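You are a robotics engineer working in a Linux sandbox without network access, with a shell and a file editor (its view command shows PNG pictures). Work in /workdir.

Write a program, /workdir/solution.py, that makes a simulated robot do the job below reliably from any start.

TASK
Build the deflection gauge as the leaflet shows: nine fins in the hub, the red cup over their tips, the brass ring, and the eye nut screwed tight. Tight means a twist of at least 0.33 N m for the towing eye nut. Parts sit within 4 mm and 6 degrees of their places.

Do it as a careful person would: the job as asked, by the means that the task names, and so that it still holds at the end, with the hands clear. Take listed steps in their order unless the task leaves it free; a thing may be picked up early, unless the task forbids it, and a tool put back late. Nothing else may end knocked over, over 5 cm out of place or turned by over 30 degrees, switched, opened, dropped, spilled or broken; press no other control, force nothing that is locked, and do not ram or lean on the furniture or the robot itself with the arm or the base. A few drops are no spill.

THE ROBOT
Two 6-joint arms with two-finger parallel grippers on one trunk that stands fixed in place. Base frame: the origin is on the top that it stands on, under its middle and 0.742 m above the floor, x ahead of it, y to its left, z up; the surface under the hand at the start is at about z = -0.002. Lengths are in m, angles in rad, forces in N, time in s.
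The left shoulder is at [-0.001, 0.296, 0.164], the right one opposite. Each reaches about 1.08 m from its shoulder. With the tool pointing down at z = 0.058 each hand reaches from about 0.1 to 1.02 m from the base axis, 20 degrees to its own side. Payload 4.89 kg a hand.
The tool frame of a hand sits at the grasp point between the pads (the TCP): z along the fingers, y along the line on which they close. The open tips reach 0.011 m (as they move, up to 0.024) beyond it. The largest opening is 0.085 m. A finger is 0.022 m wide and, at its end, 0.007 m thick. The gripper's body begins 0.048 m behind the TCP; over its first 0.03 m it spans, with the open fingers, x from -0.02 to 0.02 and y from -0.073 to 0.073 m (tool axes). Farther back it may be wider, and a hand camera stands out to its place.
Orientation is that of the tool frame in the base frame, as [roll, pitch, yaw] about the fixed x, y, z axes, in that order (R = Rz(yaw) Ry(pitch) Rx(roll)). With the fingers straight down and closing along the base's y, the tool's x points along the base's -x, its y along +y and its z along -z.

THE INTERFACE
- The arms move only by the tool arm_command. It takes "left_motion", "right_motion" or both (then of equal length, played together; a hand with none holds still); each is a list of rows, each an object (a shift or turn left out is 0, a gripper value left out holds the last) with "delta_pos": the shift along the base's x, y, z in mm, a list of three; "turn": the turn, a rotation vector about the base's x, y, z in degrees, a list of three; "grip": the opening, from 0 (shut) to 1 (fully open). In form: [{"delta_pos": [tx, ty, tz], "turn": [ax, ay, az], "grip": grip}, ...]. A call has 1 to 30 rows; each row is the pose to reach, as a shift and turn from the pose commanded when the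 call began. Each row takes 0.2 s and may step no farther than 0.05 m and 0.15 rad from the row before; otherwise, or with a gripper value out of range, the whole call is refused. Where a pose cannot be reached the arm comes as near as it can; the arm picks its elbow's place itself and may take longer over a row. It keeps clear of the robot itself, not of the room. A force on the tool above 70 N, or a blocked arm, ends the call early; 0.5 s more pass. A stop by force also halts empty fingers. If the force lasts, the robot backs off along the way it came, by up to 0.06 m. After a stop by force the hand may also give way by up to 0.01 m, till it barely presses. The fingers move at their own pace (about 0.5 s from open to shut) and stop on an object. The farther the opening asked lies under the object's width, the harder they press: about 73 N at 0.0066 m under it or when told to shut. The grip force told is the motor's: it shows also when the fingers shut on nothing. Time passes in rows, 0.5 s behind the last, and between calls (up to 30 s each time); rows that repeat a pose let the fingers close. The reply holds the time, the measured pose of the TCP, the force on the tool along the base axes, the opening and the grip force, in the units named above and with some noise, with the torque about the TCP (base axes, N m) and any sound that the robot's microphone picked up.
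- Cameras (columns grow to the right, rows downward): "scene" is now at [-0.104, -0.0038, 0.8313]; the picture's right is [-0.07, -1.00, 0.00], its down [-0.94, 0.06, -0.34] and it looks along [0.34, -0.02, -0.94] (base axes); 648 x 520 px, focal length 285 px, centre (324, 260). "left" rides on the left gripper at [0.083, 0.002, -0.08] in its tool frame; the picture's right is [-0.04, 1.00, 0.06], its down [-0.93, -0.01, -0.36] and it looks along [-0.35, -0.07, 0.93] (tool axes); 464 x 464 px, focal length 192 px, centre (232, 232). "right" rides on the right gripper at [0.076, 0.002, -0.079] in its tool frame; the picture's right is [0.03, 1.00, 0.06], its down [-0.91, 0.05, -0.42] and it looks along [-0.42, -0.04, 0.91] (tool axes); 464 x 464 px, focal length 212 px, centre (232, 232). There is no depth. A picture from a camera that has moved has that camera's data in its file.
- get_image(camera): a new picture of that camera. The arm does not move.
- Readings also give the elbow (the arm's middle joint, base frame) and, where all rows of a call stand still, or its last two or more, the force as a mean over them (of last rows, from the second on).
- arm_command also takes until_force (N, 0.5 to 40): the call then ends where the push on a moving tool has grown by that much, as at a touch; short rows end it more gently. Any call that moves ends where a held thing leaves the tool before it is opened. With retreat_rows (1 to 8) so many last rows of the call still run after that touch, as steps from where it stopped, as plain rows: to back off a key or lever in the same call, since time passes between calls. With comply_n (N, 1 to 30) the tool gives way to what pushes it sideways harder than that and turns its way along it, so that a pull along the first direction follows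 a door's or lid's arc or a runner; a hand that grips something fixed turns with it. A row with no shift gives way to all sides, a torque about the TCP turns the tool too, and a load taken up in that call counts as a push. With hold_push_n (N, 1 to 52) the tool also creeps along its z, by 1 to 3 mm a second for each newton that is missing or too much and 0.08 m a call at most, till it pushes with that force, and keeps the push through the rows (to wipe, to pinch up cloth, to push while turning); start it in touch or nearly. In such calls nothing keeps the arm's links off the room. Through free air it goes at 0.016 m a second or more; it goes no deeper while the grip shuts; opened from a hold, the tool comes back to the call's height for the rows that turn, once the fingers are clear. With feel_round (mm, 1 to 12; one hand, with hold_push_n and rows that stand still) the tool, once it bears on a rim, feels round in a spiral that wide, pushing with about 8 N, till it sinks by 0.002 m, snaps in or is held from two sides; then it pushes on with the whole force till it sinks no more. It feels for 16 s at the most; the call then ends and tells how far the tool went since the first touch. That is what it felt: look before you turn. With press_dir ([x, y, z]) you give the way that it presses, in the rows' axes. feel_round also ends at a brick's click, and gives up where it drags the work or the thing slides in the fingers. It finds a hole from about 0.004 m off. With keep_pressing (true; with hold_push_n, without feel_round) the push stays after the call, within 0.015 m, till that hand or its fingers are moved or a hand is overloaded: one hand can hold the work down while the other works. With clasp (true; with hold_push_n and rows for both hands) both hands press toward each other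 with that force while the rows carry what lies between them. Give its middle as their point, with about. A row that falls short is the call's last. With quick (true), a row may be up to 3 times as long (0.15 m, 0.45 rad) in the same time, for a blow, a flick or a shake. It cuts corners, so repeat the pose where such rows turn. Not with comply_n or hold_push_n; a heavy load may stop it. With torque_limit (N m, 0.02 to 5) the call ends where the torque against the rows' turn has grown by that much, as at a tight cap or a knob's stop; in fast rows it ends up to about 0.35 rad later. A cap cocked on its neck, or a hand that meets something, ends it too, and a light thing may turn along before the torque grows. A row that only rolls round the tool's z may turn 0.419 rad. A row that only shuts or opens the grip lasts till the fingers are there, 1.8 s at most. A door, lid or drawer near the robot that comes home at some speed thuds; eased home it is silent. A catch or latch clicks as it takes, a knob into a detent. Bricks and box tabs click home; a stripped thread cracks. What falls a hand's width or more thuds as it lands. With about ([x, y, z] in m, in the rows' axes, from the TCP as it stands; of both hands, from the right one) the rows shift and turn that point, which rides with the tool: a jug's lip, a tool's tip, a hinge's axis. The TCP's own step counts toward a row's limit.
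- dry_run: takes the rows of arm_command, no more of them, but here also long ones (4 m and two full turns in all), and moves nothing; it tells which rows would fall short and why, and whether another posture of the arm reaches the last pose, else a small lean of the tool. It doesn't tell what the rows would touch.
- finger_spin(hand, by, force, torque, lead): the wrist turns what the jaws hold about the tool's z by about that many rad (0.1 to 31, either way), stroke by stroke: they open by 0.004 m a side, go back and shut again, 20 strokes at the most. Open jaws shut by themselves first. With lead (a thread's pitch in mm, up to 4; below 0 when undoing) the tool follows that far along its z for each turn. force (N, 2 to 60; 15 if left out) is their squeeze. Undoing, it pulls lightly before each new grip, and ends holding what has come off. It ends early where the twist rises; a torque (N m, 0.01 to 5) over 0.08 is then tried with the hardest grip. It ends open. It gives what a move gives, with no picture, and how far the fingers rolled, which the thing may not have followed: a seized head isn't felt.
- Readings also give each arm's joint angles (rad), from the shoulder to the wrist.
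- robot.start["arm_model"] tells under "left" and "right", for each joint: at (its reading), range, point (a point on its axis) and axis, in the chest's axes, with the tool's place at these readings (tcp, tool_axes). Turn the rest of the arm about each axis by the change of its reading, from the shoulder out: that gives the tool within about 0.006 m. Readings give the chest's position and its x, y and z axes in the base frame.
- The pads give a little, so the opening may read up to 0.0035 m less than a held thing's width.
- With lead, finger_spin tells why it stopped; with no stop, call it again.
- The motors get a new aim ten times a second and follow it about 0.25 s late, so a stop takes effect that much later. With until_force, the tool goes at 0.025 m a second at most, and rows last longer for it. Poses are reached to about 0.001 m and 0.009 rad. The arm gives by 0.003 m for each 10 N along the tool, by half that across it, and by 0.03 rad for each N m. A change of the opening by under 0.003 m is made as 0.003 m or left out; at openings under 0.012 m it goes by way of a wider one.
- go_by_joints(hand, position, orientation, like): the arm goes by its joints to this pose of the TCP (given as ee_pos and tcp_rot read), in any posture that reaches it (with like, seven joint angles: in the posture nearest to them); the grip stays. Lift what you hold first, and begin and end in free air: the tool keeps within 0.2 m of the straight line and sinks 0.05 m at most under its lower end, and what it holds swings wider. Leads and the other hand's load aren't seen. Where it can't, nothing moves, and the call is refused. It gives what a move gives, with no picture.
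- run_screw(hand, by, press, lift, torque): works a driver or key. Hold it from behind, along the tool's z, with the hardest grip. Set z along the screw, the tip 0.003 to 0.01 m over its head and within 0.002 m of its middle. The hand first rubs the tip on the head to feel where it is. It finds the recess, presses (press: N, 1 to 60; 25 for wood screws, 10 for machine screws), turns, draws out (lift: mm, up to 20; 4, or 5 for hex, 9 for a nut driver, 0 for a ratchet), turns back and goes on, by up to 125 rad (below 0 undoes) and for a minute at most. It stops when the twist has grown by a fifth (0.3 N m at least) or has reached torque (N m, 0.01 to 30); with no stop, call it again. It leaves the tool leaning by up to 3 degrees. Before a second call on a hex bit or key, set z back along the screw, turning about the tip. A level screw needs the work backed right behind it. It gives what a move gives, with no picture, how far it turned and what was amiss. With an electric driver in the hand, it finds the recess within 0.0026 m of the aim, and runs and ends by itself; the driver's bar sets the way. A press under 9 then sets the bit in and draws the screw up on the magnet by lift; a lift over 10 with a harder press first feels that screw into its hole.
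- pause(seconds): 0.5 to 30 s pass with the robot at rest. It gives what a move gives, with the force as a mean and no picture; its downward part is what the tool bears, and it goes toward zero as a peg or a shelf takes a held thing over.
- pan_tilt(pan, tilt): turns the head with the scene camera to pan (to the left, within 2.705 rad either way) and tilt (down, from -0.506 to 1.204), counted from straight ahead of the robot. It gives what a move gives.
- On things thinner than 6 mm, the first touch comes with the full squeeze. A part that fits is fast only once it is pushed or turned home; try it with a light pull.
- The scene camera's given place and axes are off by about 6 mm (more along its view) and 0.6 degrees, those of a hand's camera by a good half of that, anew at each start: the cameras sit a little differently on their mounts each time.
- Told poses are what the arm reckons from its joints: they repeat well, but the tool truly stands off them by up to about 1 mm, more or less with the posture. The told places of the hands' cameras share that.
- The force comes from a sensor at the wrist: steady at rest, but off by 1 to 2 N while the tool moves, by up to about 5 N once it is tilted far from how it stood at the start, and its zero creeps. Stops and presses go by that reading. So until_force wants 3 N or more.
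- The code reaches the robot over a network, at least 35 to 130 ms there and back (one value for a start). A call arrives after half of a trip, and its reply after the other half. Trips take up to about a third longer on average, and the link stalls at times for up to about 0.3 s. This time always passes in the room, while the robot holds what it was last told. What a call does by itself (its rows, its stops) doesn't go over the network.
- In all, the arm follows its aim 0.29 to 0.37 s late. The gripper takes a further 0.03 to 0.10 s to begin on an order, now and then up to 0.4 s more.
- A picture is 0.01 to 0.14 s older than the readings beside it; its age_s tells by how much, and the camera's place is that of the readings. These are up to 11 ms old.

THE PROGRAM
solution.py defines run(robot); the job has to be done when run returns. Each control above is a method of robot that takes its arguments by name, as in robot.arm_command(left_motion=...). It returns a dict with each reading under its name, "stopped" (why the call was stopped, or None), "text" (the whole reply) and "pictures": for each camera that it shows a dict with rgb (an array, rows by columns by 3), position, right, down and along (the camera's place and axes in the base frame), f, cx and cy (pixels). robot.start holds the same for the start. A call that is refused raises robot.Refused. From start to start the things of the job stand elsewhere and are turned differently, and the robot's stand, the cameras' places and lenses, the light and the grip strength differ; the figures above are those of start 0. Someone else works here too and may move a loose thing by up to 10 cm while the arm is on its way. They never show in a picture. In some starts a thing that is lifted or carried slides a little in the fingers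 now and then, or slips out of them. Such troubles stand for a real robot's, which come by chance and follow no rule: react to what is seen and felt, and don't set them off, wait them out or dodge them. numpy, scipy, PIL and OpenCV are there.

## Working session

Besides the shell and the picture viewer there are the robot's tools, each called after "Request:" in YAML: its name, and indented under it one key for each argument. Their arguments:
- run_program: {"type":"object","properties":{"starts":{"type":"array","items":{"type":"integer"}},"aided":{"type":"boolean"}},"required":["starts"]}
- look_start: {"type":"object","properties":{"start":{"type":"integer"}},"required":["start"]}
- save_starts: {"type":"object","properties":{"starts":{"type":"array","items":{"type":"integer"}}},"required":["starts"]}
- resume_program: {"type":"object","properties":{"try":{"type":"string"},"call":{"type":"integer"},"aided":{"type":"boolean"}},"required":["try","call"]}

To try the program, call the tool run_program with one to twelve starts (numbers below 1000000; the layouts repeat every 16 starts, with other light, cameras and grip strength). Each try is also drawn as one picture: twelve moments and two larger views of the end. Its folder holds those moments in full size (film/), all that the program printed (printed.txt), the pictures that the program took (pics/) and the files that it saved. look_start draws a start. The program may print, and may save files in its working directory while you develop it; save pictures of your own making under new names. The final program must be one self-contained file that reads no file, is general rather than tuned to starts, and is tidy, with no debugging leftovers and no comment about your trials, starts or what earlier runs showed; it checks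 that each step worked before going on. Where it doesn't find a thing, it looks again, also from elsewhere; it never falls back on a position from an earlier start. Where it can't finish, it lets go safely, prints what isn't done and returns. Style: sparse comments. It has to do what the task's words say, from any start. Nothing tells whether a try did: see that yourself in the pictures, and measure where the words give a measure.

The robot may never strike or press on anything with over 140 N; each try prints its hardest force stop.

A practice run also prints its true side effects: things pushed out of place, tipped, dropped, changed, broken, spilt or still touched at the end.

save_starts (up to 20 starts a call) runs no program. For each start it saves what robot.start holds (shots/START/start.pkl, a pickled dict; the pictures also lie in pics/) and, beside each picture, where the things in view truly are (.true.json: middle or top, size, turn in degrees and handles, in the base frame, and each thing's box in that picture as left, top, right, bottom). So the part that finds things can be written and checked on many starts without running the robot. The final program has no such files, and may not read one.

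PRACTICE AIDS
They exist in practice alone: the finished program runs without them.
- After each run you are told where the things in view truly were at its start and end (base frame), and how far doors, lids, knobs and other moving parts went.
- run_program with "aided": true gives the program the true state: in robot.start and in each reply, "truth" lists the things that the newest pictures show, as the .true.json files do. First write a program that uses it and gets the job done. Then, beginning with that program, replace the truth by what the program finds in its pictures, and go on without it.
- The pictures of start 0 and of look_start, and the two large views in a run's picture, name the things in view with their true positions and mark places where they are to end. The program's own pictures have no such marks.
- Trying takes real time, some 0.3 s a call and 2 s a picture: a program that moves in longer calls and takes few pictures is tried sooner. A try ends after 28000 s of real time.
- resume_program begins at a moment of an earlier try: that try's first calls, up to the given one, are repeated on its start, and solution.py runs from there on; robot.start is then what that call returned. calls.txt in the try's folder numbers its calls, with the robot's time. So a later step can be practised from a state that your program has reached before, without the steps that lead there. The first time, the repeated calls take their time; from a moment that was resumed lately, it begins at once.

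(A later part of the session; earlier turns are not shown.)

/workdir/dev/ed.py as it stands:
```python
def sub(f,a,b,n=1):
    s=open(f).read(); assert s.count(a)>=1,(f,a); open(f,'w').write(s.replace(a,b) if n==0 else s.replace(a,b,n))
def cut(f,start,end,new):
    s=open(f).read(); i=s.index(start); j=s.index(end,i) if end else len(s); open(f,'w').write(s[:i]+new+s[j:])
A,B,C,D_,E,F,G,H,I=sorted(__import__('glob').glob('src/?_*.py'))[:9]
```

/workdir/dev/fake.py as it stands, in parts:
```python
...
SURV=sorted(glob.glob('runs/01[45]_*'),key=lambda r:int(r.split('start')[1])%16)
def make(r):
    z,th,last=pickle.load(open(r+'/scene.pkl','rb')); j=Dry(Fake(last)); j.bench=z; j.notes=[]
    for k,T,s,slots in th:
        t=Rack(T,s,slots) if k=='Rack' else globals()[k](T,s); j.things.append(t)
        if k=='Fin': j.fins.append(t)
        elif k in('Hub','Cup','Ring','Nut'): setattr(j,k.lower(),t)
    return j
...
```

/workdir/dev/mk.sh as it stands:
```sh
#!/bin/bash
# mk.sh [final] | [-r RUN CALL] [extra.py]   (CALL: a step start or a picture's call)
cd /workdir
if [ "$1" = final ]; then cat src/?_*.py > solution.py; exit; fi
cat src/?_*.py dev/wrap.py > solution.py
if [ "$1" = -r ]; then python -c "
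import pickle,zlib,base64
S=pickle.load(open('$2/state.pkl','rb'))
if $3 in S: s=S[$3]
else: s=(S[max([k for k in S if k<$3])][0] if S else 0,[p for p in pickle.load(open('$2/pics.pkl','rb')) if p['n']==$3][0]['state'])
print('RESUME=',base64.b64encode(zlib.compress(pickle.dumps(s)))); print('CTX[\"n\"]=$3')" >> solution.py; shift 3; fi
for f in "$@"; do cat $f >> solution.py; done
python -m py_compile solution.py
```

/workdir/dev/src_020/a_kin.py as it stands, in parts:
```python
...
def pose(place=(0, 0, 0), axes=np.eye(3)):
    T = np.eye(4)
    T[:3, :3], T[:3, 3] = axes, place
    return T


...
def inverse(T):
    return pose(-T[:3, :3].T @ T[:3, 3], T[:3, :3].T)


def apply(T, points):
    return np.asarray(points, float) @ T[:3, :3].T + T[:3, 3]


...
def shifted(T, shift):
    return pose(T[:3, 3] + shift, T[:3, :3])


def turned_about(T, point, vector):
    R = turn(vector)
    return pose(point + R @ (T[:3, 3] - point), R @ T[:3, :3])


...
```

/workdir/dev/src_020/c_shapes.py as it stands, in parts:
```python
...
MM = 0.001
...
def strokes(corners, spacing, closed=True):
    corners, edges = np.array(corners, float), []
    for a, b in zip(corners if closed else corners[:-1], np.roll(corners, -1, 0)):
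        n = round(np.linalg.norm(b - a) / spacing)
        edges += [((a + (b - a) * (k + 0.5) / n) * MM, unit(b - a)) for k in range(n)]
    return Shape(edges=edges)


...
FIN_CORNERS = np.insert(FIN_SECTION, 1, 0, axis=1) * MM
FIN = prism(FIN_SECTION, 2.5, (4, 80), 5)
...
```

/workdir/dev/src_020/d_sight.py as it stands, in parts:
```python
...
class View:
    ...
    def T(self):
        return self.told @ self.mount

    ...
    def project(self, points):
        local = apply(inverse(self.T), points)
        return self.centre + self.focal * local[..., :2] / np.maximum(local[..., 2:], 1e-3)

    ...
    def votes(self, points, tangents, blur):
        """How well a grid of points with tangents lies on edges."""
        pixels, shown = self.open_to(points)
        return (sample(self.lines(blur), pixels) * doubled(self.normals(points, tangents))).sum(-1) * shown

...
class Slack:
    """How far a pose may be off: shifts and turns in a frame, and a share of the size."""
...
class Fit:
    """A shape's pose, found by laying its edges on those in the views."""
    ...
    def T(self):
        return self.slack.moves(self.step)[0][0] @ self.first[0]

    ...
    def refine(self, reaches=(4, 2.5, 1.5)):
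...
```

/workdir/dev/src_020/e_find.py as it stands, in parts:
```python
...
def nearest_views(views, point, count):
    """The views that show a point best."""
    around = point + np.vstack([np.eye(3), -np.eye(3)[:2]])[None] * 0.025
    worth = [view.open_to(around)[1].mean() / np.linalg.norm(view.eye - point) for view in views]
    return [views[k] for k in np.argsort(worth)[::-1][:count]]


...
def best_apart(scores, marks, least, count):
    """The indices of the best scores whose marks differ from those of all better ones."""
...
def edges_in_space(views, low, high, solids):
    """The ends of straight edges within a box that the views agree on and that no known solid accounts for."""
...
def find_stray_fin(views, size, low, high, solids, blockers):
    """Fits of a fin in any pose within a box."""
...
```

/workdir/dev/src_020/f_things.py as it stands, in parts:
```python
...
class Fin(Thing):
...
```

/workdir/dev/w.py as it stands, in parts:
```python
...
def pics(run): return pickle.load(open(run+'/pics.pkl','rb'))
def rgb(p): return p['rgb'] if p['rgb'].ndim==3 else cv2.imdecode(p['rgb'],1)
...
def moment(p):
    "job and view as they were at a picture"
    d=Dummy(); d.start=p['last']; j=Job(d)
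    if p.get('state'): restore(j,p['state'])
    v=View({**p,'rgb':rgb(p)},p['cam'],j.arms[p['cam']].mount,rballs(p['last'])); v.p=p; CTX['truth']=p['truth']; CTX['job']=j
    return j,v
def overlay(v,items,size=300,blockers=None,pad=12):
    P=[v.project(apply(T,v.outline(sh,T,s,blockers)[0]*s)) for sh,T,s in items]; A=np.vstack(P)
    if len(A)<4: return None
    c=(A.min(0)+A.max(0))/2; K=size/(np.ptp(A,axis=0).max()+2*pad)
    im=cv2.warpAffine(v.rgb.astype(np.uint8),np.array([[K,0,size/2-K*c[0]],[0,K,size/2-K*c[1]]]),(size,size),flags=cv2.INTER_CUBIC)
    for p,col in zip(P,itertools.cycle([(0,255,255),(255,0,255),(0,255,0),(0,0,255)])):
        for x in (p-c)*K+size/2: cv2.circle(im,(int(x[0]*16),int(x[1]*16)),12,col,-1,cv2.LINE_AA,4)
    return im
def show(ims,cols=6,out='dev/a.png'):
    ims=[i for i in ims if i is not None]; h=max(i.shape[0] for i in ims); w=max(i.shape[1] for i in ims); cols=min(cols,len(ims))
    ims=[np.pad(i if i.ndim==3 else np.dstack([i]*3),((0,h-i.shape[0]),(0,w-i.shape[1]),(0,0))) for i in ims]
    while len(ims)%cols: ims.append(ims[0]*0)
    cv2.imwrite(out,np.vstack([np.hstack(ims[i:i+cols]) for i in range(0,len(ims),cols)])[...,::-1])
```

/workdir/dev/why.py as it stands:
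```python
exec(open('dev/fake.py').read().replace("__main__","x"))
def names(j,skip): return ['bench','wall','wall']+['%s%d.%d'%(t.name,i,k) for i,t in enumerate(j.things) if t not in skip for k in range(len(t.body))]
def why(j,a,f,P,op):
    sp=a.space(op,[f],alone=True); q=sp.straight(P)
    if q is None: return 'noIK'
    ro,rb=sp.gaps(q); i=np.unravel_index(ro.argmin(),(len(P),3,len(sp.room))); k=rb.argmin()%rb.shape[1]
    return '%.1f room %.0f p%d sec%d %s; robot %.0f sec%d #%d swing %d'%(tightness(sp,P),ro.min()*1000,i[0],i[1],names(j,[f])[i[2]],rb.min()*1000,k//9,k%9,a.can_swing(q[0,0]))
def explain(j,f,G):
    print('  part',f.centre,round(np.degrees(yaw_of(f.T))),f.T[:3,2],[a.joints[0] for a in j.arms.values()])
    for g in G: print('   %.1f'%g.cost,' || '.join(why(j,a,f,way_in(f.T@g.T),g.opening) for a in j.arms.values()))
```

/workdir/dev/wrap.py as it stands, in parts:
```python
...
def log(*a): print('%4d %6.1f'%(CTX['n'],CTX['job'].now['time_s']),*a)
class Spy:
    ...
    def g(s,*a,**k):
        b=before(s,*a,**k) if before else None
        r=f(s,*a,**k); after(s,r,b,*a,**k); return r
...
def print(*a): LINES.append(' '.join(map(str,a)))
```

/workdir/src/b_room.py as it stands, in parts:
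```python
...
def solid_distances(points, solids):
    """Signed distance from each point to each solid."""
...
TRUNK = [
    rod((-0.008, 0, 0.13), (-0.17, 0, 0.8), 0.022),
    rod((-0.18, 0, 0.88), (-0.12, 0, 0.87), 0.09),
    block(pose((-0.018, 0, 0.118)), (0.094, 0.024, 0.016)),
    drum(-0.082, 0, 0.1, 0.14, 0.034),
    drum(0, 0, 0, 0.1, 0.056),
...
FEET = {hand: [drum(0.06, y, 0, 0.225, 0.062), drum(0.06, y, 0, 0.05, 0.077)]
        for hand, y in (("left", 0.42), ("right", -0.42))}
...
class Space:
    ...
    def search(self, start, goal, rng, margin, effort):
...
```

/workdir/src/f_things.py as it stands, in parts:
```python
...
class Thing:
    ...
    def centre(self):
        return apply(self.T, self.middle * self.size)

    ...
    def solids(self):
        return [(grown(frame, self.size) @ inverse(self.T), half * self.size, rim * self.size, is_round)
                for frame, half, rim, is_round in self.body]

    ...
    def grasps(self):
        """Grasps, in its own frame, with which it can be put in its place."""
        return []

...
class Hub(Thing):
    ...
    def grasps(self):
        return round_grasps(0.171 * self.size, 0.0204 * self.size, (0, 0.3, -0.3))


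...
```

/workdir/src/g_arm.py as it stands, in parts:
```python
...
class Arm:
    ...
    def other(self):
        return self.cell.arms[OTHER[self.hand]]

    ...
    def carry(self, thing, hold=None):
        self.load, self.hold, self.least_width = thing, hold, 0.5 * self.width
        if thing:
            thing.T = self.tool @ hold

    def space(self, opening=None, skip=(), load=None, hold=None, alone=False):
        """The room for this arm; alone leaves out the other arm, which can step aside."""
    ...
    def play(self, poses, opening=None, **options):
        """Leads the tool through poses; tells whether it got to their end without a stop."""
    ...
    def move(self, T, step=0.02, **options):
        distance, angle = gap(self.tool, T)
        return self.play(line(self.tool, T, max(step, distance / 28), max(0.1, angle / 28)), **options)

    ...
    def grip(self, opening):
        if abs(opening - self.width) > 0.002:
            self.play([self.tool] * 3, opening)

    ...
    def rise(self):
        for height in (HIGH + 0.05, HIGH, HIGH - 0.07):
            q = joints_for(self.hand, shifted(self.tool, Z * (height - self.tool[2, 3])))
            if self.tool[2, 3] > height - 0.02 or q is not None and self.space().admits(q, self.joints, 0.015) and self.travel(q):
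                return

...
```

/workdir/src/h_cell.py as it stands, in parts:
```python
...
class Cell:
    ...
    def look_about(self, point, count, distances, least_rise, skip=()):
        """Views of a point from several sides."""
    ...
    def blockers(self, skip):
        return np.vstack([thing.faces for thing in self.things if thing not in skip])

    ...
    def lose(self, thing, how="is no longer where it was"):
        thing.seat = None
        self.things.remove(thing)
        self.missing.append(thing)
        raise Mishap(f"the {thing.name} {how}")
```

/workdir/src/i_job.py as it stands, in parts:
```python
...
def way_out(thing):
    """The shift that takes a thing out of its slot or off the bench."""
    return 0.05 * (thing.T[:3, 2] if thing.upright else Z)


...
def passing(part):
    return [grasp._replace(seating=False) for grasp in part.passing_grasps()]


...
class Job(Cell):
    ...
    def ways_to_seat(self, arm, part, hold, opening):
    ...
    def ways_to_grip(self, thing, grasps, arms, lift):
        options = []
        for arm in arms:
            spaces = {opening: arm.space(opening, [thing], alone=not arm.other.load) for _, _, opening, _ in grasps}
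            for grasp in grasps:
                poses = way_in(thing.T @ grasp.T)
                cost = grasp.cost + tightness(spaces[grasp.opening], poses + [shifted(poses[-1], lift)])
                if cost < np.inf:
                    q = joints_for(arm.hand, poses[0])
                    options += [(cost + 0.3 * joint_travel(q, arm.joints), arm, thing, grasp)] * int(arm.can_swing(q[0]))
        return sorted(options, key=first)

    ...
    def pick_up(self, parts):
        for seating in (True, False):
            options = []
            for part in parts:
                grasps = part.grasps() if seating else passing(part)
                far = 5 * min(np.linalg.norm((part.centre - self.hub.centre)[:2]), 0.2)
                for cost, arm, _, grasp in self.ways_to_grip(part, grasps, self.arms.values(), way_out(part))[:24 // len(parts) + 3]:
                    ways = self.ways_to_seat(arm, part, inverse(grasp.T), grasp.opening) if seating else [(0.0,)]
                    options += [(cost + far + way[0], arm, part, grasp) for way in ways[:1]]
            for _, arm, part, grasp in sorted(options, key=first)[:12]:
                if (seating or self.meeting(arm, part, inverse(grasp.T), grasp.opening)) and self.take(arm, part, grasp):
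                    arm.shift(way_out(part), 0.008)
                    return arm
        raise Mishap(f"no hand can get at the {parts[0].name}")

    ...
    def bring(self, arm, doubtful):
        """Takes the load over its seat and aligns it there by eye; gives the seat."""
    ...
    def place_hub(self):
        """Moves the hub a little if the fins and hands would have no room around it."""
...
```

```bash
cd /workdir && cat > dev/e.py <<'E'
exec(open('dev/ed.py').read())
sub(I,'''            spaces = {opening: arm.space(opening, [thing], alone=not arm.other.load) for _, _, opening, _ in grasps}
''','''            spaces = {opening: arm.space(opening, [thing], alone=not arm.other.load)
                      for opening in {grasp.opening for grasp in grasps}}
''')
E
python dev/e.py && cat > dev/ff.sh <<'E'
export OMP_NUM_THREADS=1 OPENBLAS_NUM_THREADS=1
python dev/fake.py 0::2 > dev/f0.txt 2>&1 & python dev/fake.py 1::2 > dev/f1.txt 2>&1; wait; cat dev/f0.txt dev/f1.txt | cut -c1-230 | tail -${1:-20}
E
bash dev/ff.sh
```

```text
0 [0.188 0.033] [0.188 0.033] |L|L0.2|L0.2|L0.2|L0.2|L0.2|L0.5|R0.2|R0.2|R|L|L-0.2RL||| sim 437 calls 189 cpu 14
18 [0.193 0.017] [0.193 0.017] |L|L0.2|L0.2|L0.2|L0.2|L0.2|R0.2|R0.2|R0.2|R0.4|L|L-0.2RL||| sim 434 calls 185 cpu 15
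4 [0.13  0.126] [0.13  0.126] |R|R0.2|L0.2|L0.5|L0.2|R0.5|R0.2|R1.6|RL0.2|R|R|L-0.2RL||| sim 432 calls 193 cpu 13
6 [0.208 0.123] [0.208 0.123] |L|L0.2|R0.7|R0.2|R0.2|R0.2|R|L0.5|L0.2|L0.4|L0.4|R-0.2LR||| sim 414 calls 180 cpu 13
8 [ 0.114 -0.026] [0.18 0.06] R|R|R0.2|L0.2|R0.2|R0.2|R0.2|R0.2|R0.2|R|L0.4|R|L-0.2RL0.4||| sim 450 calls 195 cpu 14
10 [ 0.128 -0.007] [ 0.19 -0.01] L|L|L0.2|L0.7|L0.5|L0.2|L0.2|L0.2|R0.7|R0.2|R0.4|L|L0.8RL||| sim 446 calls 194 cpu 14
13 [0.214 0.123] [0.2  0.11] L|L|L0.2|R0.2|R|L0.2|L0.2|L0.2|L0.2|FAIL fin 9: no hand can get at the fin sim 239 calls 107 cpu 8
15 [0.133 0.015] [0.18 0.02] L|L|L0.2|L0.2|L0.2|L|R0.5|R0.2|R0.2|R0.2|R0.4|L|L0.0RL||| sim 414 calls 192 cpu 13
1 [0.158 0.007] [0.19 0.01] L|L|L0.7|L0.7|L0.2|L0.7|L|R0.2|R0.2|R0.2|R|L|L0.2RL||| sim 438 calls 198 cpu 14
3 [0.148 0.101] [0.148 0.101] |R|R0.2|R0.2|R0.2|L0.2|L0.5|L0.2|L0.2|R0.5|R|L|L-0.2RL0.4||| sim 417 calls 188 cpu 14
5 [ 0.126 -0.011] [0.19 0.03] L|L|L0.2|L0.2|L0.2|L0.2|L0.5|L0.2|L0.2|R|R|R0.4|LRL||| sim 457 calls 201 cpu 13
7 [0.092 0.191] [0.15 0.11] L|L|L0.7|L0.7|R0.7|R0.7|L0.2|L0.2|L0.7|L2.3|R|R|R-0.2LR||| sim 451 calls 194 cpu 12
9 [ 0.112 -0.002] [ 0.18 -0.06] L|L|L0.5|L0.2|L0.2|R0.2|R0.2|L0.2|L0.2|L0.5|R|R|L0.5RL||| sim 420 calls 189 cpu 14
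11 [0.148 0.043] [0.18 0.04] L|L|L0.2|L0.2|L0.2|L0.2|L0.2|R0.2|R0.2|R0.5|L|L0.4|R0.1LR||| sim 401 calls 189 cpu 13
14 [0.184 0.006] [0.19 0.01] L|L|L0.2|L0.2|L0.5|L0.2|L0.2|R0.2|R0.2|R0.2|R|L|R-0.2LR||| sim 432 calls 193 cpu 14
```

```bash
cd /workdir && cat > dev/e.py <<'E'
exec(open('dev/ed.py').read())
sub(I,'''part.grasps() if seating else passing(part)''','''part.grasps() + ([] if seating else passing(part))''')
E
python dev/e.py; export OMP_NUM_THREADS=1 OPENBLAS_NUM_THREADS=1; cat > dev/t1.py <<'E'
exec(open('dev/why.py').read())
for n in ('13','4','7'):
    r=[r for r in SURV if r.endswith('start'+n)][0]
    j=make(r); j.place_hub()
    for f in j.fins:
        W=j.ways_to_grip(f,f.grasps(),j.arms.values(),way_out(f))
        S=[(round(c,1),a.hand[0],round(g.cost,1),round(g.T[0,2],2),len(j.ways_to_seat(a,f,inverse(g.T),g.opening))) for c,a,_,g in W]
        if not W or W[0][0]>1.3: print(n,f.centre,S[:8])
    play(make(r),n)
E
python dev/t1.py | sed 's/np.float64//g'
```

```text
13 [ 0.175 -0.147  0.079] [((1.7), 'l', 0.7, (-0.43), 8), ((2.4), 'l', 1.3, (-0.68), 4), ((3.3), 'l', 2.3, (-0.43), 9), ((4.0), 'l', 2.9, (-0.68), 6)]
13 [ 0.228 -0.196  0.079] [((2.4), 'l', 0.7, (-0.43), 8), ((3.9), 'l', 2.3, (-0.43), 9)]
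13 [0.031 0.084 0.079] [((2.8), 'l', 0.8, (0.15), 9), ((2.9), 'l', 1.1, (0.3), 9), ((3.1), 'r', 0.8, (0.15), 9), ((3.1), 'r', 1.1, (0.3), 9), ((4.5), 'l', 2.4, (0.15), 9), ((4.6), 'l', 2.7, (0.3), 9), ((4.6), 'r', 2.4, (0.15), 8), ((4.7), 'r', 2.7, (0.3), 8)]
13 [0.214 0.123] [0.2  0.11] L|L|L0.2|R0.2|R|L0.2|L0.2|L0.2|L0.2|L1.1R0.8L0.5|L|R|R-0.2LR||| sim 463 calls 205 cpu 13
4 [0.211 0.364 0.076] [((2.3), 'r', 1.6, (-0.1), 9), ((2.7), 'l', 1.1, (0.3), 8), ((2.7), 'r', 2.1, (0.0), 9), ((2.7), 'r', 1.8, (-0.2), 8), ((2.9), 'r', 1.1, (0.3), 8), ((3.3), 'r', 2.4, (0.15), 9), ((3.9), 'l', 2.7, (0.3), 9), ((4.1), 'r', 2.7, (0.3), 9)]
4 [ 0.083 -0.03   0.076] []
4 [ 0.109 -0.06   0.076] [((1.9), 'r', 0.0, (-0.1), 8), ((2.0), 'r', 0.2, (-0.2), 7), ((2.1), 'l', 0.0, (-0.1), 8), ((2.2), 'r', 0.7, (-0.43), 6), ((2.3), 'l', 0.2, (-0.2), 8), ((2.3), 'r', 0.5, (0.0), 8), ((2.5), 'l', 0.5, (0.0), 8), ((2.7), 'r', 1.3, (-0.68), 6)]
4 [0.13  0.126] [0.13  0.126] |R|R0.2|L0.2|L0.5|L0.2|R0.5|R0.2|R1.6|RL0.2|R|R|L-0.2RL||| sim 432 calls 193 cpu 13
7 [0.214 0.435 0.089] [((1.4), 'r', 0.2, (-0.2), 8), ((1.5), 'r', 0.0, (-0.1), 8), ((1.7), 'r', 0.7, (-0.43), 6), ((2.1), 'l', 1.3, (-0.68), 3), ((2.3), 'r', 0.5, (0.0), 8), ((3.1), 'l', 2.9, (-0.68), 4), ((3.2), 'r', 1.8, (-0.2), 9), ((3.3), 'r', 2.3, (-0.43), 8)]
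7 [0.224 0.478 0.089] [((4.4), 'l', 2.9, (-0.68), 4)]
7 [0.235 0.521 0.089] []
7 [0.092 0.191] [0.15 0.11] L|L|L0.7|L0.7|R0.7|R0.7|L0.2|L0.2|L0.7|L2.3|R|R|R-0.2LR||| sim 451 calls 194 cpu 11
```

```bash
cd /workdir && cat > dev/e.py <<'E'
exec(open('dev/ed.py').read())
cut(I,'''                far = 5 * min(''','''                    ways = self.ways_to_seat(arm, part, inverse''','''                grips = self.ways_to_grip(part, grasps, self.arms.values(), way_out(part))
                # parts near the hub go first, and so do fins whose grip leaves no room for their neighbours there
                late = 5 * min(np.linalg.norm((part.centre - self.hub.centre)[:2]), 0.2)
                late += 10 * any(grasp.T[0, 2] < 0.05 for *_, grasp in grips)
                for cost, arm, _, grasp in grips[:24 // len(parts) + 3]:
''')
sub(I,"cost + far + way[0]","cost + late + way[0]")
E
python dev/e.py; cat > dev/x2.py <<'E'
def experiment(job):
    rng=np.random.default_rng(int(job.hub.size*1e6))
    for k in range(3):
      try:
        fins=[f for f in job.fins if f in job.things and f.seat is None]
        fins.sort(key=lambda f:-min([np.linalg.norm(f.centre-m.centre) for m in job.missing]+[rng.uniform(.3,.5)]))
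        CTX['tag']='pick'
        arm=job.pick_up(fins[:3]); fin=arm.load
        T=turned_about(shifted(arm.tool,rng.uniform((-.008,-.008,-.015),(.008,.008,.02))),fin.centre,rng.normal(0,.03,3))
        if k==2 and rng.random()<.6: job.bring(arm,False); T=shifted(arm.tool,-Z*.02)
        arm.move(T); arm.carry(None); arm.grip(0.02); arm.grip(0.0)
        job.lose(fin)
      except Mishap as e: log(e)
      if job.missing:
        CTX['tag']='drop%d'%k; fin=job.missing[-1]
        for a in job.arms.values(): a.rise()
        job.look_about(np.append(fin.centre[:2],job.bench+.04),5,(.26,.33,.4),.7,[fin])
    log('DONE')
E
bash dev/mk.sh dev/x2.py
```

```text
(no output)
```

Request:
run_program:
  starts: [0,1,3,5,6,8]
  aided: true

```text
start 0: the program ran to its end; ended at 201 s after 128 calls; force stops 0; side effects: mandrel fin is still touched; picture: runs/021_start0/film.png
truly, at the start (base frame, m): gauge hub and shaft middle [0.189, 0.033, 0.104], turned -23.0 degrees; gauge fin middle [0.247, 0.32, 0.086], turned 0.0 degrees; gauge fin middle [0.247, 0.277, 0.086], turned 0.0 degrees; gauge fin middle [0.247, 0.233, 0.086], turned 0.0 degrees; gauge fin middle [0.247, 0.19, 0.086], turned 3.0 degrees; gauge fin middle [0.247, 0.146, 0.086], turned 0.0 degrees; gauge fin middle [0.289, -0.121, 0.086], turned 5.0 degrees; gauge fin middle [0.293, -0.164, 0.086], turned 5.0 degrees; gauge fin middle [0.297, -0.208, 0.086], turned 5.0 degrees; gauge fin middle [0.301, -0.251, 0.086], turned 5.0 degrees; red fin cup middle [0.03, 0.274, 0.014], turned 112.0 degrees; towing eye nut middle [0.306, -0.37, 0.008], turned 132.0 degrees; leaflet middle [0.476, -0.035, 0.127], turned -85.0 degrees; duct tape middle [0.637, -0.437, 0.021], turned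 59.0 degrees; lid middle [0.669, -0.814, 0.146], turned -69.0 degrees; penetrating oil can middle [0.669, -0.814, 0.076], turned -69.0 degrees
truly, at the end (base frame, m): gauge hub and shaft middle [0.189, 0.033, 0.104], turned -23.0 degrees; gauge fin middle [0.247, 0.321, 0.295], turned -1.0 degrees; gauge fin middle [0.247, 0.277, 0.086], turned 0.0 degrees; gauge fin middle [0.247, 0.233, 0.086], turned 0.0 degrees; gauge fin middle [0.313, 0.178, 0.028], turned -9.0 degrees; gauge fin middle [0.247, 0.146, 0.086], turned 0.0 degrees; gauge fin middle [0.289, -0.121, 0.086], turned 5.0 degrees; gauge fin middle [0.354, -0.162, 0.036], turned 5.0 degrees; gauge fin middle [0.297, -0.208, 0.086], turned 5.0 degrees; gauge fin middle [0.301, -0.251, 0.086], turned 5.0 degrees; red fin cup middle [0.03, 0.274, 0.014], turned 112.0 degrees; brass thrust ring middle [0.173, -0.309, 0.003], turned 39.0 degrees; towing eye nut middle [0.306, -0.37, 0.008], turned 132.0 degrees; wooden fin holder middle [0.279, -0.187, 0.015], turned -85.0 degrees; leaflet middle [0.48, -0.034, 0.127], turned -85.0 degrees; wooden fin holder middle [0.232, 0.233, 0.015], turned -90.0 degrees
 128  200.6 DONE

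start 1: the program ran to its end; ended at 229 s after 123 calls; force stops 0; side effects: mandrel fin is still touched; picture: runs/021_start1/film.png
truly, at the start (base frame, m): gauge hub and shaft middle [0.158, 0.007, 0.104], turned 157.0 degrees; gauge fin middle [0.186, 0.372, 0.086], turned 5.0 degrees; gauge fin middle [0.19, 0.328, 0.086], turned 5.0 degrees; gauge fin middle [0.195, 0.283, 0.086], turned 5.0 degrees; gauge fin middle [0.199, 0.239, 0.086], turned 5.0 degrees; gauge fin middle [0.203, 0.195, 0.086], turned 5.0 degrees; gauge fin middle [0.176, -0.123, 0.086], turned 15.0 degrees; gauge fin middle [0.188, -0.166, 0.086], turned 15.0 degrees; gauge fin middle [0.199, -0.21, 0.086], turned 15.0 degrees; gauge fin middle [0.21, -0.253, 0.086], turned 15.0 degrees; red fin cup middle [0.03, 0.221, 0.012], turned -69.0 degrees; brass thrust ring middle [0.043, -0.23, 0.001], turned 119.0 degrees; towing eye nut middle [0.249, -0.312, 0.006], turned -153.0 degrees; duct tape middle [0.535, -0.386, 0.02], turned -65.0 degrees; leaflet middle [0.412, -0.036, 0.12], turned -87.0 degrees; wooden fin holder middle [0.178, -0.192, 0.013], turned -75.0 degrees
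truly, at the end (base frame, m): gauge hub and shaft middle [0.158, 0.007, 0.104], turned 157.0 degrees; gauge fin middle [0.186, 0.372, 0.223], turned 5.0 degrees; gauge fin middle [0.19, 0.328, 0.086], turned 5.0 degrees; gauge fin middle [0.194, 0.283, 0.086], turned 5.0 degrees; gauge fin middle [0.249, 0.202, 0.016], turned 56.0 degrees; gauge fin middle [0.202, 0.188, 0.086], turned 5.0 degrees; gauge fin middle [0.237, -0.116, 0.029], turned -167.0 degrees; gauge fin middle [0.188, -0.167, 0.086], turned 15.0 degrees; gauge fin middle [0.199, -0.21, 0.086], turned 15.0 degrees; gauge fin middle [0.21, -0.253, 0.086], turned 15.0 degrees; red fin cup middle [0.03, 0.221, 0.012], turned -69.0 degrees; brass thrust ring middle [0.043, -0.23, 0.001], turned 119.0 degrees; towing eye nut middle [0.249, -0.312, 0.006], turned -153.0 degrees; wooden fin holder middle [0.178, 0.282, 0.013], turned -85.0 degrees
 123  228.7 DONE

start 3: the program ran to its end; ended at 198 s after 114 calls; force stops 0; side effects: none; picture: runs/021_start3/film.png
truly, at the start (base frame, m): gauge hub and shaft middle [0.148, 0.101, 0.094], turned 149.0 degrees; gauge fin middle [0.171, -0.162, 0.076], turned 167.0 degrees; gauge fin middle [0.181, -0.121, 0.076], turned 167.0 degrees; gauge fin middle [0.19, -0.08, 0.076], turned 167.0 degrees; gauge fin middle [0.2, -0.039, 0.076], turned 167.0 degrees; gauge fin middle [0.21, 0.002, 0.076], turned 164.0 degrees; gauge fin middle [0.204, 0.183, 0.076], turned 167.0 degrees; gauge fin middle [0.214, 0.224, 0.076], turned 167.0 degrees; gauge fin middle [0.223, 0.265, 0.076], turned 167.0 degrees; gauge fin middle [0.232, 0.306, 0.076], turned 167.0 degrees; red fin cup middle [0.015, 0.255, 0.006], turned -177.0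 degrees; brass thrust ring middle [0.11, -0.229, -0.004], turned 70.0 degrees; towing eye nut middle [0.276, -0.224, 0.001], turned -34.0 degrees; leaflet middle [0.435, 0.053, 0.12], turned -93.0 degrees; enamel mug middle [0.579, 0.449, 0.029], turned -94.0 degrees; wooden fin holder middle [0.205, -0.083, 0.007], turned 77.0 degrees
truly, at the end (base frame, m): gauge hub and shaft middle [0.148, 0.101, 0.094], turned 149.0 degrees; gauge fin middle [0.171, -0.162, 0.076], turned 167.0 degrees; gauge fin middle [0.181, -0.121, 0.076], turned 167.0 degrees; gauge fin middle [0.191, -0.08, 0.076], turned 167.0 degrees; gauge fin middle [0.146, 0.002, 0.009], turned -124.0 degrees; gauge fin middle [0.21, 0.002, 0.076], turned 164.0 degrees; gauge fin middle [0.204, 0.183, 0.076], turned 167.0 degrees; gauge fin middle [0.158, 0.264, 0.009], turned -125.0 degrees; gauge fin middle [0.223, 0.265, 0.076], turned 167.0 degrees; gauge fin middle [0.232, 0.306, 0.076], turned 167.0 degrees; red fin cup middle [0.015, 0.255, 0.006], turned -177.0 degrees; brass thrust ring middle [0.11, -0.229, -0.004], turned 70.0 degrees; towing eye nut middle [0.276, -0.224, 0.001], turned -34.0 degrees; leaflet middle [0.435, 0.053, 0.12], turned -93.0 degrees; wooden fin holder middle [0.233, 0.241, 0.007], turned 77.0 degrees; wooden fin holder middle [0.205, -0.083, 0.007], turned 77.0 degrees
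 114  197.6 DONE

start 5: the program ran to its end; ended at 198 s after 115 calls; force stops 0; side effects: none; picture: runs/021_start5/film.png
truly, at the start (base frame, m): gauge hub and shaft middle [0.126, -0.011, 0.098], turned -4.0 degrees; gauge fin middle [0.234, 0.257, 0.081], turned -6.0 degrees; gauge fin middle [0.23, 0.216, 0.081], turned -6.0 degrees; gauge fin middle [0.226, 0.175, 0.081], turned -6.0 degrees; gauge fin middle [0.222, 0.134, 0.081], turned -6.0 degrees; gauge fin middle [0.218, 0.093, 0.081], turned -6.0 degrees; gauge fin middle [0.154, -0.081, 0.081], turned -21.0 degrees; gauge fin middle [0.139, -0.12, 0.081], turned -21.0 degrees; gauge fin middle [0.122, -0.163, 0.081], turned -20.0 degrees; gauge fin middle [0.115, -0.198, 0.081], turned -21.0 degrees; red fin cup middle [-0.01, 0.241, 0.012], turned -166.0 degrees; brass thrust ring middle [-0.03, -0.181, 0.003], turned 76.0 degrees; towing eye nut middle [0.216, -0.097, 0.008], turned 10.0 degrees; leaflet middle [0.4, 0.074, 0.133], turned -86.0 degrees; lid middle [0.584, -0.829, 0.152], turned -71.0 degrees; duct tape middle [0.472, -0.435, 0.024], turned -68.0 degrees
truly, at the end (base frame, m): gauge hub and shaft middle [0.126, -0.011, 0.098], turned -4.0 degrees; gauge fin middle [0.234, 0.257, 0.081], turned -6.0 degrees; gauge fin middle [0.23, 0.216, 0.081], turned -5.0 degrees; gauge fin middle [0.271, 0.128, 0.004], turned 1.0 degrees; gauge fin middle [0.222, 0.134, 0.081], turned -6.0 degrees; gauge fin middle [0.218, 0.093, 0.081], turned -6.0 degrees; gauge fin middle [0.228, -0.171, 0.0], turned -101.0 degrees; gauge fin middle [0.139, -0.12, 0.081], turned -21.0 degrees; gauge fin middle [0.122, -0.163, 0.081], turned -20.0 degrees; gauge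 fin middle [0.115, -0.198, 0.081], turned -21.0 degrees; red fin cup middle [-0.01, 0.241, 0.012], turned -166.0 degrees; brass thrust ring middle [-0.03, -0.181, 0.003], turned 76.0 degrees; towing eye nut middle [0.217, -0.096, 0.008], turned 10.0 degrees; wooden fin holder middle [0.211, 0.177, 0.013], turned -96.0 degrees; leaflet middle [0.419, 0.073, 0.133], turned -89.0 degrees; duct tape middle [0.472, -0.435, 0.024], turned -68.0 degrees
 115  197.9 DONE

start 6: the program ran to its end; ended at 222 s after 125 calls; force stops 0; side effects: mandrel fin is still touched; picture: runs/021_start6/film.png
truly, at the start (base frame, m): gauge hub and shaft middle [0.207, 0.122, 0.105], turned 71.0 degrees; gauge fin middle [0.21, 0.408, 0.087], turned 3.0 degrees; gauge fin middle [0.213, 0.363, 0.087], turned 3.0 degrees; gauge fin middle [0.215, 0.318, 0.087], turned 3.0 degrees; gauge fin middle [0.217, 0.273, 0.087], turned 3.0 degrees; gauge fin middle [0.22, 0.228, 0.087], turned 3.0 degrees; gauge fin middle [0.266, -0.071, 0.087], turned 15.0 degrees; gauge fin middle [0.277, -0.115, 0.087], turned 15.0 degrees; gauge fin middle [0.289, -0.158, 0.087], turned 15.0 degrees; gauge fin middle [0.3, -0.202, 0.087], turned 15.0 degrees; red fin cup middle [0.03, 0.171, 0.011], turned 136.0 degrees; brass thrust ring middle [0.0, -0.192, 0.001], turned 108.0 degrees; towing eye nut middle [0.118, -0.151, 0.006], turned -145.0 degrees; leaflet middle [0.45, 0.137, 0.119], turned -97.0 degrees; duct tape middle [0.571, -0.315, 0.018], turned -29.0 degrees; wooden fin holder middle [0.199, 0.317, 0.012], turned -87.0 degrees
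truly, at the end (base frame, m): gauge hub and shaft middle [0.207, 0.122, 0.105], turned 71.0 degrees; gauge fin middle [0.21, 0.408, 0.136], turned 3.0 degrees; gauge fin middle [0.212, 0.363, 0.087], turned 3.0 degrees; gauge fin middle [0.215, 0.318, 0.087], turned 3.0 degrees; gauge fin middle [0.287, 0.282, 0.026], turned 4.0 degrees; gauge fin middle [0.22, 0.228, 0.087], turned 3.0 degrees; gauge fin middle [0.266, -0.071, 0.087], turned 15.0 degrees; gauge fin middle [0.465, -0.052, 0.001], turned 117.0 degrees; gauge fin middle [0.3, -0.202, 0.087], turned 15.0 degrees; red fin cup middle [0.03, 0.171, 0.011], turned 136.0 degrees; brass thrust ring middle [0.0, -0.192, 0.001], turned 108.0 degrees; wooden fin holder middle [0.199, 0.317, 0.012], turned -87.0 degrees; enamel mug middle [0.474, 0.616, 0.034], turned -13.0 degrees; leaflet middle [0.45, 0.137, 0.119], turned -97.0 degrees
 125  221.6 DONE

start 8: the program ran to its end; ended at 212 s after 126 calls; force stops 0; side effects: none; picture: runs/021_start8/film.png
truly, at the start (base frame, m): gauge hub and shaft middle [0.115, -0.025, 0.096], turned -175.0 degrees; gauge fin middle [0.237, -0.029, 0.08], turned 5.0 degrees; gauge fin middle [0.241, -0.069, 0.08], turned 5.0 degrees; gauge fin middle [0.244, -0.109, 0.08], turned 5.0 degrees; gauge fin middle [0.248, -0.149, 0.08], turned 5.0 degrees; gauge fin middle [0.252, -0.189, 0.08], turned 5.0 degrees; gauge fin middle [0.188, 0.287, 0.08], turned -11.0 degrees; gauge fin middle [0.18, 0.247, 0.08], turned -11.0 degrees; gauge fin middle [0.173, 0.208, 0.08], turned -11.0 degrees; gauge fin middle [0.165, 0.168, 0.08], turned -11.0 degrees; brass thrust ring middle [0.309, -0.255, 0.003], turned -51.0 degrees; towing eye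 nut middle [0.16, -0.285, 0.008], turned 86.0 degrees; leaflet middle [0.432, 0.079, 0.139], turned -87.0 degrees; wooden fin holder middle [0.162, 0.23, 0.013], turned -101.0 degrees; duct tape middle [0.562, -0.381, 0.022], turned -133.0 degrees
truly, at the end (base frame, m): gauge hub and shaft middle [0.115, -0.025, 0.096], turned -175.0 degrees; gauge fin middle [0.288, -0.016, 0.032], turned -104.0 degrees; gauge fin middle [0.24, -0.069, 0.08], turned 5.0 degrees; gauge fin middle [0.244, -0.109, 0.08], turned 6.0 degrees; gauge fin middle [0.248, -0.149, 0.08], turned 6.0 degrees; gauge fin middle [0.321, -0.183, 0.026], turned 0.0 degrees; gauge fin middle [0.188, 0.287, 0.08], turned -11.0 degrees; gauge fin middle [0.18, 0.247, 0.08], turned -11.0 degrees; gauge fin middle [0.236, 0.239, 0.0], turned -11.0 degrees; gauge fin middle [0.165, 0.168, 0.08], turned -11.0 degrees; red fin cup middle [-0.058, 0.208, 0.012], turned 100.0 degrees; brass thrust ring middle [0.309, -0.255, 0.003], turned -51.0 degrees; towing eye nut middle [0.16, -0.285, 0.008], turned 86.0 degrees; wooden fin holder middle [0.23, -0.11, 0.013], turned -84.0 degrees; leaflet middle [0.433, 0.079, 0.139], turned -87.0 degrees; wooden fin holder middle [0.162, 0.23, 0.013], turned -101.0 degrees
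 126  212.0 DONE
```

```bash
cd /workdir && export OMP_NUM_THREADS=1 OPENBLAS_NUM_THREADS=1 && cat > dev/t1.py <<'E'
exec(open('dev/w.py').read())
ims=[]
for run in sorted(glob.glob('runs/021_*')):
    P=pics(run)
    for k in range(3):
        Q=[p for p in P if p['tag']=='drop%d'%k]
        if not Q: continue
        j,v=moment(Q[0]); m=j.missing[-1]
        tr={tuple(np.round(x['centre'],3)):x for p in Q for x in p['truth'] if 'gauge fin' in x['name'] and x['tilt']>20}
        if len(j.missing)<=k or not tr: continue
        x=min(tr.values(),key=lambda x:np.linalg.norm(x['centre'][:2]-m.centre[:2]))
        print(run[-7:],k,len(Q),np.round(m.centre,2),{a:b for a,b in x.items() if a in('centre','tilt','yaw')} if k else x)
        V=[moment(p)[1] for p in Q]; v=nearest_views(V,np.array(x['centre']),1)[0]; c=v.project(np.array(x['centre']))
        ims.append(cv2.resize(cv2.getRectSubPix(rgb(v.p),(200,200),tuple(c.astype(float))),(280,280),interpolation=cv2.INTER_CUBIC))
show(ims,5)
E
python dev/t1.py | cut -c1-330
```

```text
_start0 0 5 [0.24 0.18 0.13] {'name': 'gauge fin', 'centre': [0.313, 0.178, 0.028], 'size': [0.06, 0.005, 0.16], 'yaw': -9.0, 'tilt': 90, 'foot_top_z': [-0.002, 0.058]}
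_start0 1 5 [ 0.28 -0.17  0.16] {'centre': [0.354, -0.162, 0.036], 'yaw': 5.0, 'tilt': 87}
_start1 0 5 [ 0.17 -0.13  0.13] {'name': 'gauge fin', 'centre': [0.237, -0.116, 0.029], 'size': [0.062, 0.005, 0.164], 'yaw': -167.0, 'tilt': 95, 'foot_top_z': [-0.008, 0.067]}
_start1 1 5 [0.19 0.24 0.13] {'centre': [0.249, 0.202, 0.016], 'yaw': 56.0, 'tilt': 106}
_start3 0 5 [ 0.21 -0.04  0.15] {'name': 'gauge fin', 'centre': [0.146, 0.002, 0.009], 'size': [0.058, 0.005, 0.154], 'yaw': -124.0, 'tilt': 104, 'foot_top_z': [-0.02, 0.038]}
_start3 1 5 [0.22 0.22 0.15] {'centre': [0.158, 0.264, 0.009], 'yaw': -125.0, 'tilt': 104}
_start5 0 5 [ 0.16 -0.07  0.13] {'name': 'gauge fin', 'centre': [0.228, -0.171, 0.0], 'size': [0.057, 0.005, 0.151], 'yaw': -101.0, 'tilt': 90, 'foot_top_z': [-0.002, 0.003]}
_start5 1 5 [0.22 0.18 0.15] {'centre': [0.271, 0.128, 0.004], 'yaw': 1.0, 'tilt': 91}
_start6 0 5 [ 0.28 -0.11  0.16] {'name': 'gauge fin', 'centre': [0.465, -0.052, 0.001], 'size': [0.062, 0.005, 0.165], 'yaw': 117.0, 'tilt': 90, 'foot_top_z': [-0.002, 0.003]}
_start6 1 5 [0.21 0.28 0.15] {'centre': [0.287, 0.282, 0.026], 'yaw': 4.0, 'tilt': 90}
_start8 0 5 [ 0.25 -0.19  0.14] {'name': 'gauge fin', 'centre': [0.321, -0.183, 0.026], 'size': [0.056, 0.005, 0.148], 'yaw': 0.0, 'tilt': 90, 'foot_top_z': [-0.002, 0.054]}
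_start8 1 5 [0.18 0.21 0.15] {'centre': [0.236, 0.239, 0.0], 'yaw': -11.0, 'tilt': 90}
_start8 2 5 [ 0.24 -0.02  0.12] {'centre': [0.288, -0.016, 0.032], 'yaw': -104.0, 'tilt': 92}
```

View /workdir/dev/a.png

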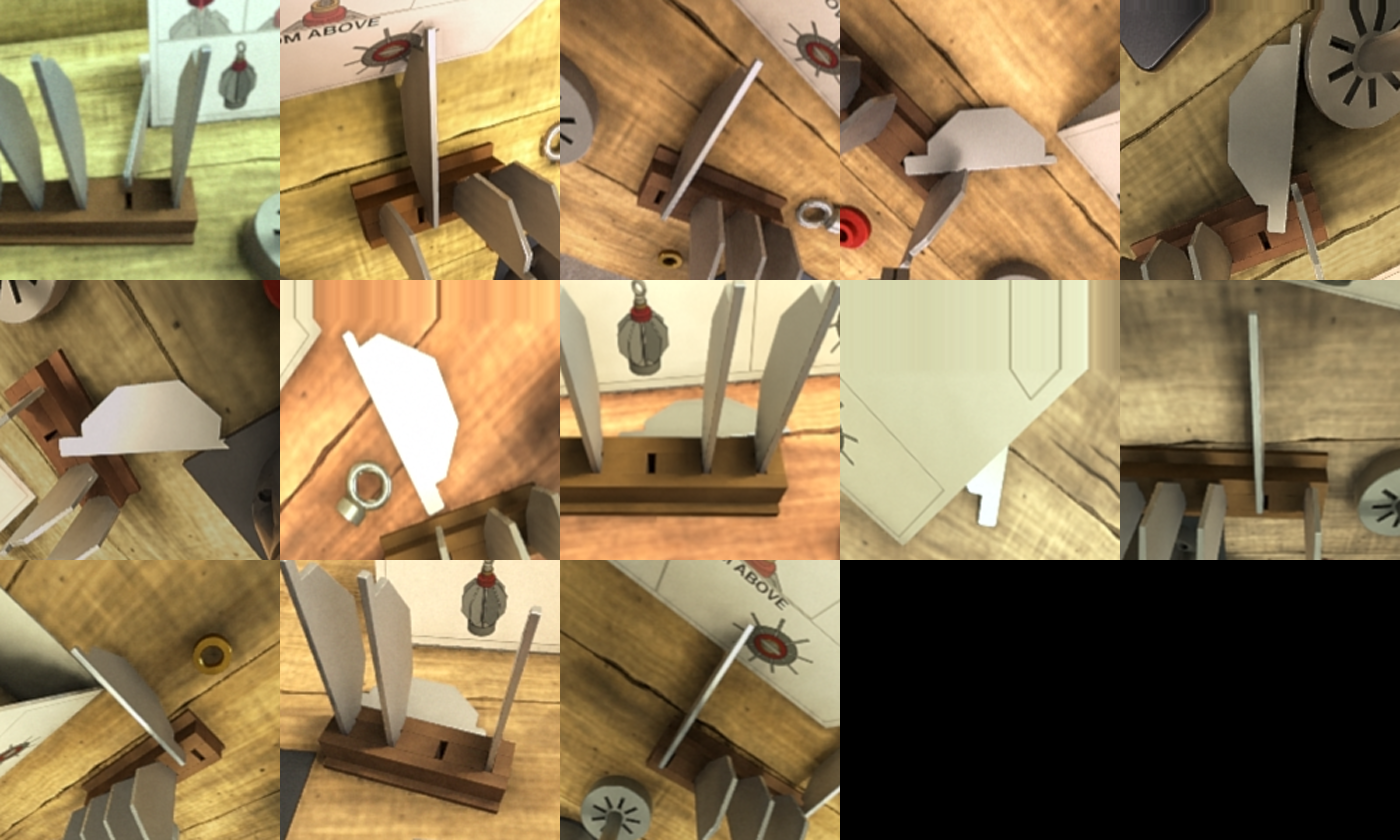

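```bash
cd /workdir && export OMP_NUM_THREADS=1 OPENBLAS_NUM_THREADS=1 && cat > dev/drops.py <<'E'
exec(open('dev/w.py').read())
def cases(pat='runs/021_*'):
  for run in sorted(glob.glob(pat)):
    P=pics(run)
    for k in range(3):
        Q=[p for p in P if p['tag']=='drop%d'%k]
        if not Q: continue
        j,v=moment(Q[0]); m=j.missing[-1]
        tr={tuple(np.round(x['centre'],3)):x for p in Q for x in p['truth'] if 'gauge fin' in x['name'] and x['tilt']>20}
        if len(j.missing)<=k or not tr: continue
        x=min(tr.values(),key=lambda x:np.linalg.norm(x['centre'][:2]-m.centre[:2]))
        V=[moment(p)[1] for p in Q]; CTX['truth']=list(tr.values())
        yield run[-7:]+'/%d'%k,j,m,V,x
def all_round(fit):
    d=(fit.points-Fin.middle)/(.03,1,.08); s=(np.arctan2(d[:,2],d[:,0])/np.pi*4+4).astype(int)%8
    return np.sort(np.bincount(s,fit.support,8)/(np.bincount(s,minlength=8)+4))
E
cat > dev/t.py <<'E'
exec(open('dev/drops.py').read())
for name,j,fin,V,x in cases():
    c=fin.centre; t=time.time(); V=V[:4]
    F=find_stray_fin(V,fin.size,np.append(c[:2]-.2,j.bench-.004),np.append(c[:2]+.2,.2),j.solids([fin])+TRUNK+FEET['left']+FEET['right'],j.blockers([fin]))
    F.sort(key=lambda f:-all_round(f)[:5].mean()); s=''
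    for f in F[:4]:
        fin.T=f.T; s+=' | %.2f %.2f %d err %.0f'%(all_round(f)[:5].mean(),f.score,f.count,1000*np.linalg.norm(apply(f.T,np.array((.03,0,.08))*fin.size)-x['centre']))
    print(name,x['tilt'],x['centre'][2],round(time.time()-t,1),s)
E
python dev/t.py
```

```text
_start0/0 90 0.028 2.5  | 0.41 0.61 395 err 1 | 0.39 0.61 416 err 1 | 0.37 0.59 406 err 2 | 0.33 0.57 392 err 1
_start0/1 87 0.036 2.4  | 0.27 0.63 371 err 3 | 0.26 0.37 450 err 120 | 0.25 0.62 373 err 2 | 0.25 0.64 364 err 4
_start1/0 95 0.029 2.4  | 0.35 0.64 418 err 1 | 0.33 0.59 408 err 4 | 0.24 0.34 407 err 118 | 0.24 0.34 430 err 106
_start1/1 106 0.016 2.4  | 0.30 0.39 343 err 128 | 0.29 0.39 351 err 125 | 0.27 0.40 340 err 119 | 0.26 0.37 419 err 164
_start3/0 104 0.009 2.4  | 0.31 0.40 399 err 146 | 0.29 0.36 407 err 143 | 0.29 0.41 429 err 179 | 0.29 0.38 389 err 150
_start3/1 104 0.009 2.5  | 0.25 0.35 440 err 140 | 0.25 0.32 426 err 132 | 0.23 0.33 448 err 146 | 0.22 0.32 442 err 143
_start5/0 90 0.0 2.5  | 0.64 0.74 372 err 1 | 0.28 0.41 400 err 177 | 0.25 0.37 393 err 190 | 0.25 0.36 419 err 151
_start5/1 91 0.004 2.3  | 0.26 0.37 393 err 204 | 0.24 0.36 373 err 239 | 0.24 0.38 393 err 107 | 0.22 0.30 372 err 108
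_start6/0 90 0.001 2.5  | 0.22 0.33 408 err 209 | 0.21 0.33 393 err 208 | 0.21 0.31 421 err 205 | 0.20 0.29 415 err 221
_start6/1 90 0.026 2.4  | 0.50 0.70 429 err 1 | 0.50 0.71 432 err 1 | 0.50 0.70 431 err 1 | 0.50 0.70 432 err 1
_start8/0 90 0.026 2.5  | 0.50 0.72 400 err 1 | 0.50 0.71 401 err 1 | 0.49 0.63 412 err 2 | 0.42 0.69 395 err 1
_start8/1 90 0.0 2.4  | 0.28 0.39 430 err 172 | 0.28 0.39 406 err 154 | 0.28 0.40 395 err 78 | 0.28 0.38 401 err 90
_start8/2 92 0.032 2.4  | 0.34 0.66 401 err 1 | 0.26 0.37 422 err 128 | 0.25 0.62 377 err 9 | 0.25 0.38 403 err 127
```

```bash
cd /workdir && export OMP_NUM_THREADS=1 OPENBLAS_NUM_THREADS=1 && cat > dev/t1.py <<'E'
exec(open('dev/drops.py').read())
TR={};ims=[]
for name,j,fin,V,x in cases():
    c=np.array(x['centre']); s=fin.size; bl=j.blockers([fin])
    R=Rotation.from_euler('ZYZ',[(a,x['tilt'],b) for a in range(0,360,5) for b in range(0,360,10)],degrees=True).as_matrix()
    e=strokes(FIN_CORNERS/MM,10).edges; pts=(e[:,0]-(.03,0,.08))*s@R.transpose(0,2,1)+c; tg=e[:,1]@R.transpose(0,2,1)
    sc=sum(v.votes(pts,tg,2).mean(1) for v in V)
    F=[Fit(FIN,pose(c,R[k])@pose(-np.array((.03,0,.08))*s),s,Slack(pose(c),.001,.06),V,bl).search().refine() for k in best_apart(sc,R.reshape(-1,9),.2,8)]
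    f=max(F,key=lambda f:f.score); TR[name]=f.T
    E=edges_in_space(V[:4],np.append(fin.centre[:2]-.2,j.bench-.004),np.append(fin.centre[:2]+.2,.2),j.solids([fin])+TRUNK+FEET['left']+FEET['right'])
    fin.T=f.T; d=solid_distances(E,fin.solids()).min(-1).max(-1)
    print(name,'%.2f %d'%(f.score,f.count),[(int(k),int(np.linalg.norm(E[k,0]-E[k,1])*1000)) for k in np.flatnonzero(d<.005)],'normal z %.2f'%f.T[2,1])
    if name[-3:] in('1/1','3/0','5/1','8/1'): ims+=[overlay(v,[(FIN,f.T,s)],220,bl) if overlay(v,[(FIN,f.T,s)],220,bl) is not None else np.zeros((220,220,3),np.uint8) for v in V]
pickle.dump(TR,open('dev/drops_true.pkl','wb')); show(ims,5)
E
python dev/t1.py
```

```text
_start0/0 0.58 453 [(0, 162), (1, 82), (2, 81), (4, 111), (7, 70), (10, 73), (11, 90), (12, 78), (17, 50), (22, 36), (49, 46), (52, 36), (57, 50)] normal z 0.01
_start0/1 0.68 476 [(0, 155), (1, 118), (2, 128), (3, 76), (4, 74), (12, 51), (22, 49), (23, 33), (55, 55)] normal z -0.01
_start1/0 0.65 535 [(1, 128), (3, 58), (6, 162), (19, 88), (20, 60), (41, 42), (55, 42)] normal z -0.01
_start1/1 0.56 411 [(26, 37)] normal z 0.93
_start3/0 0.65 510 [(0, 84), (12, 151)] normal z 0.94
_start3/1 0.64 511 [(0, 83), (2, 133)] normal z 0.94
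_start5/0 0.73 490 [(0, 145), (17, 44), (33, 42), (39, 48)] normal z -1.00
_start5/1 0.69 315 [] normal z 0.99
_start6/0 0.65 221 [(30, 49), (32, 48)] normal z 1.00
_start6/1 0.67 505 [(2, 130), (3, 78), (4, 162), (5, 73), (6, 57), (8, 60), (9, 57), (24, 36), (33, 31), (44, 60)] normal z 0.01
_start8/0 0.72 524 [(0, 124), (1, 100), (5, 86), (7, 48), (9, 52), (22, 89)] normal z 0.01
_start8/1 0.73 343 [(15, 79), (16, 59), (24, 42), (56, 129), (57, 38)] normal z 1.00
_start8/2 0.66 496 [(0, 100), (1, 134), (4, 62), (7, 42), (8, 77), (19, 48), (22, 150), (25, 73), (42, 36)] normal z -0.09
```

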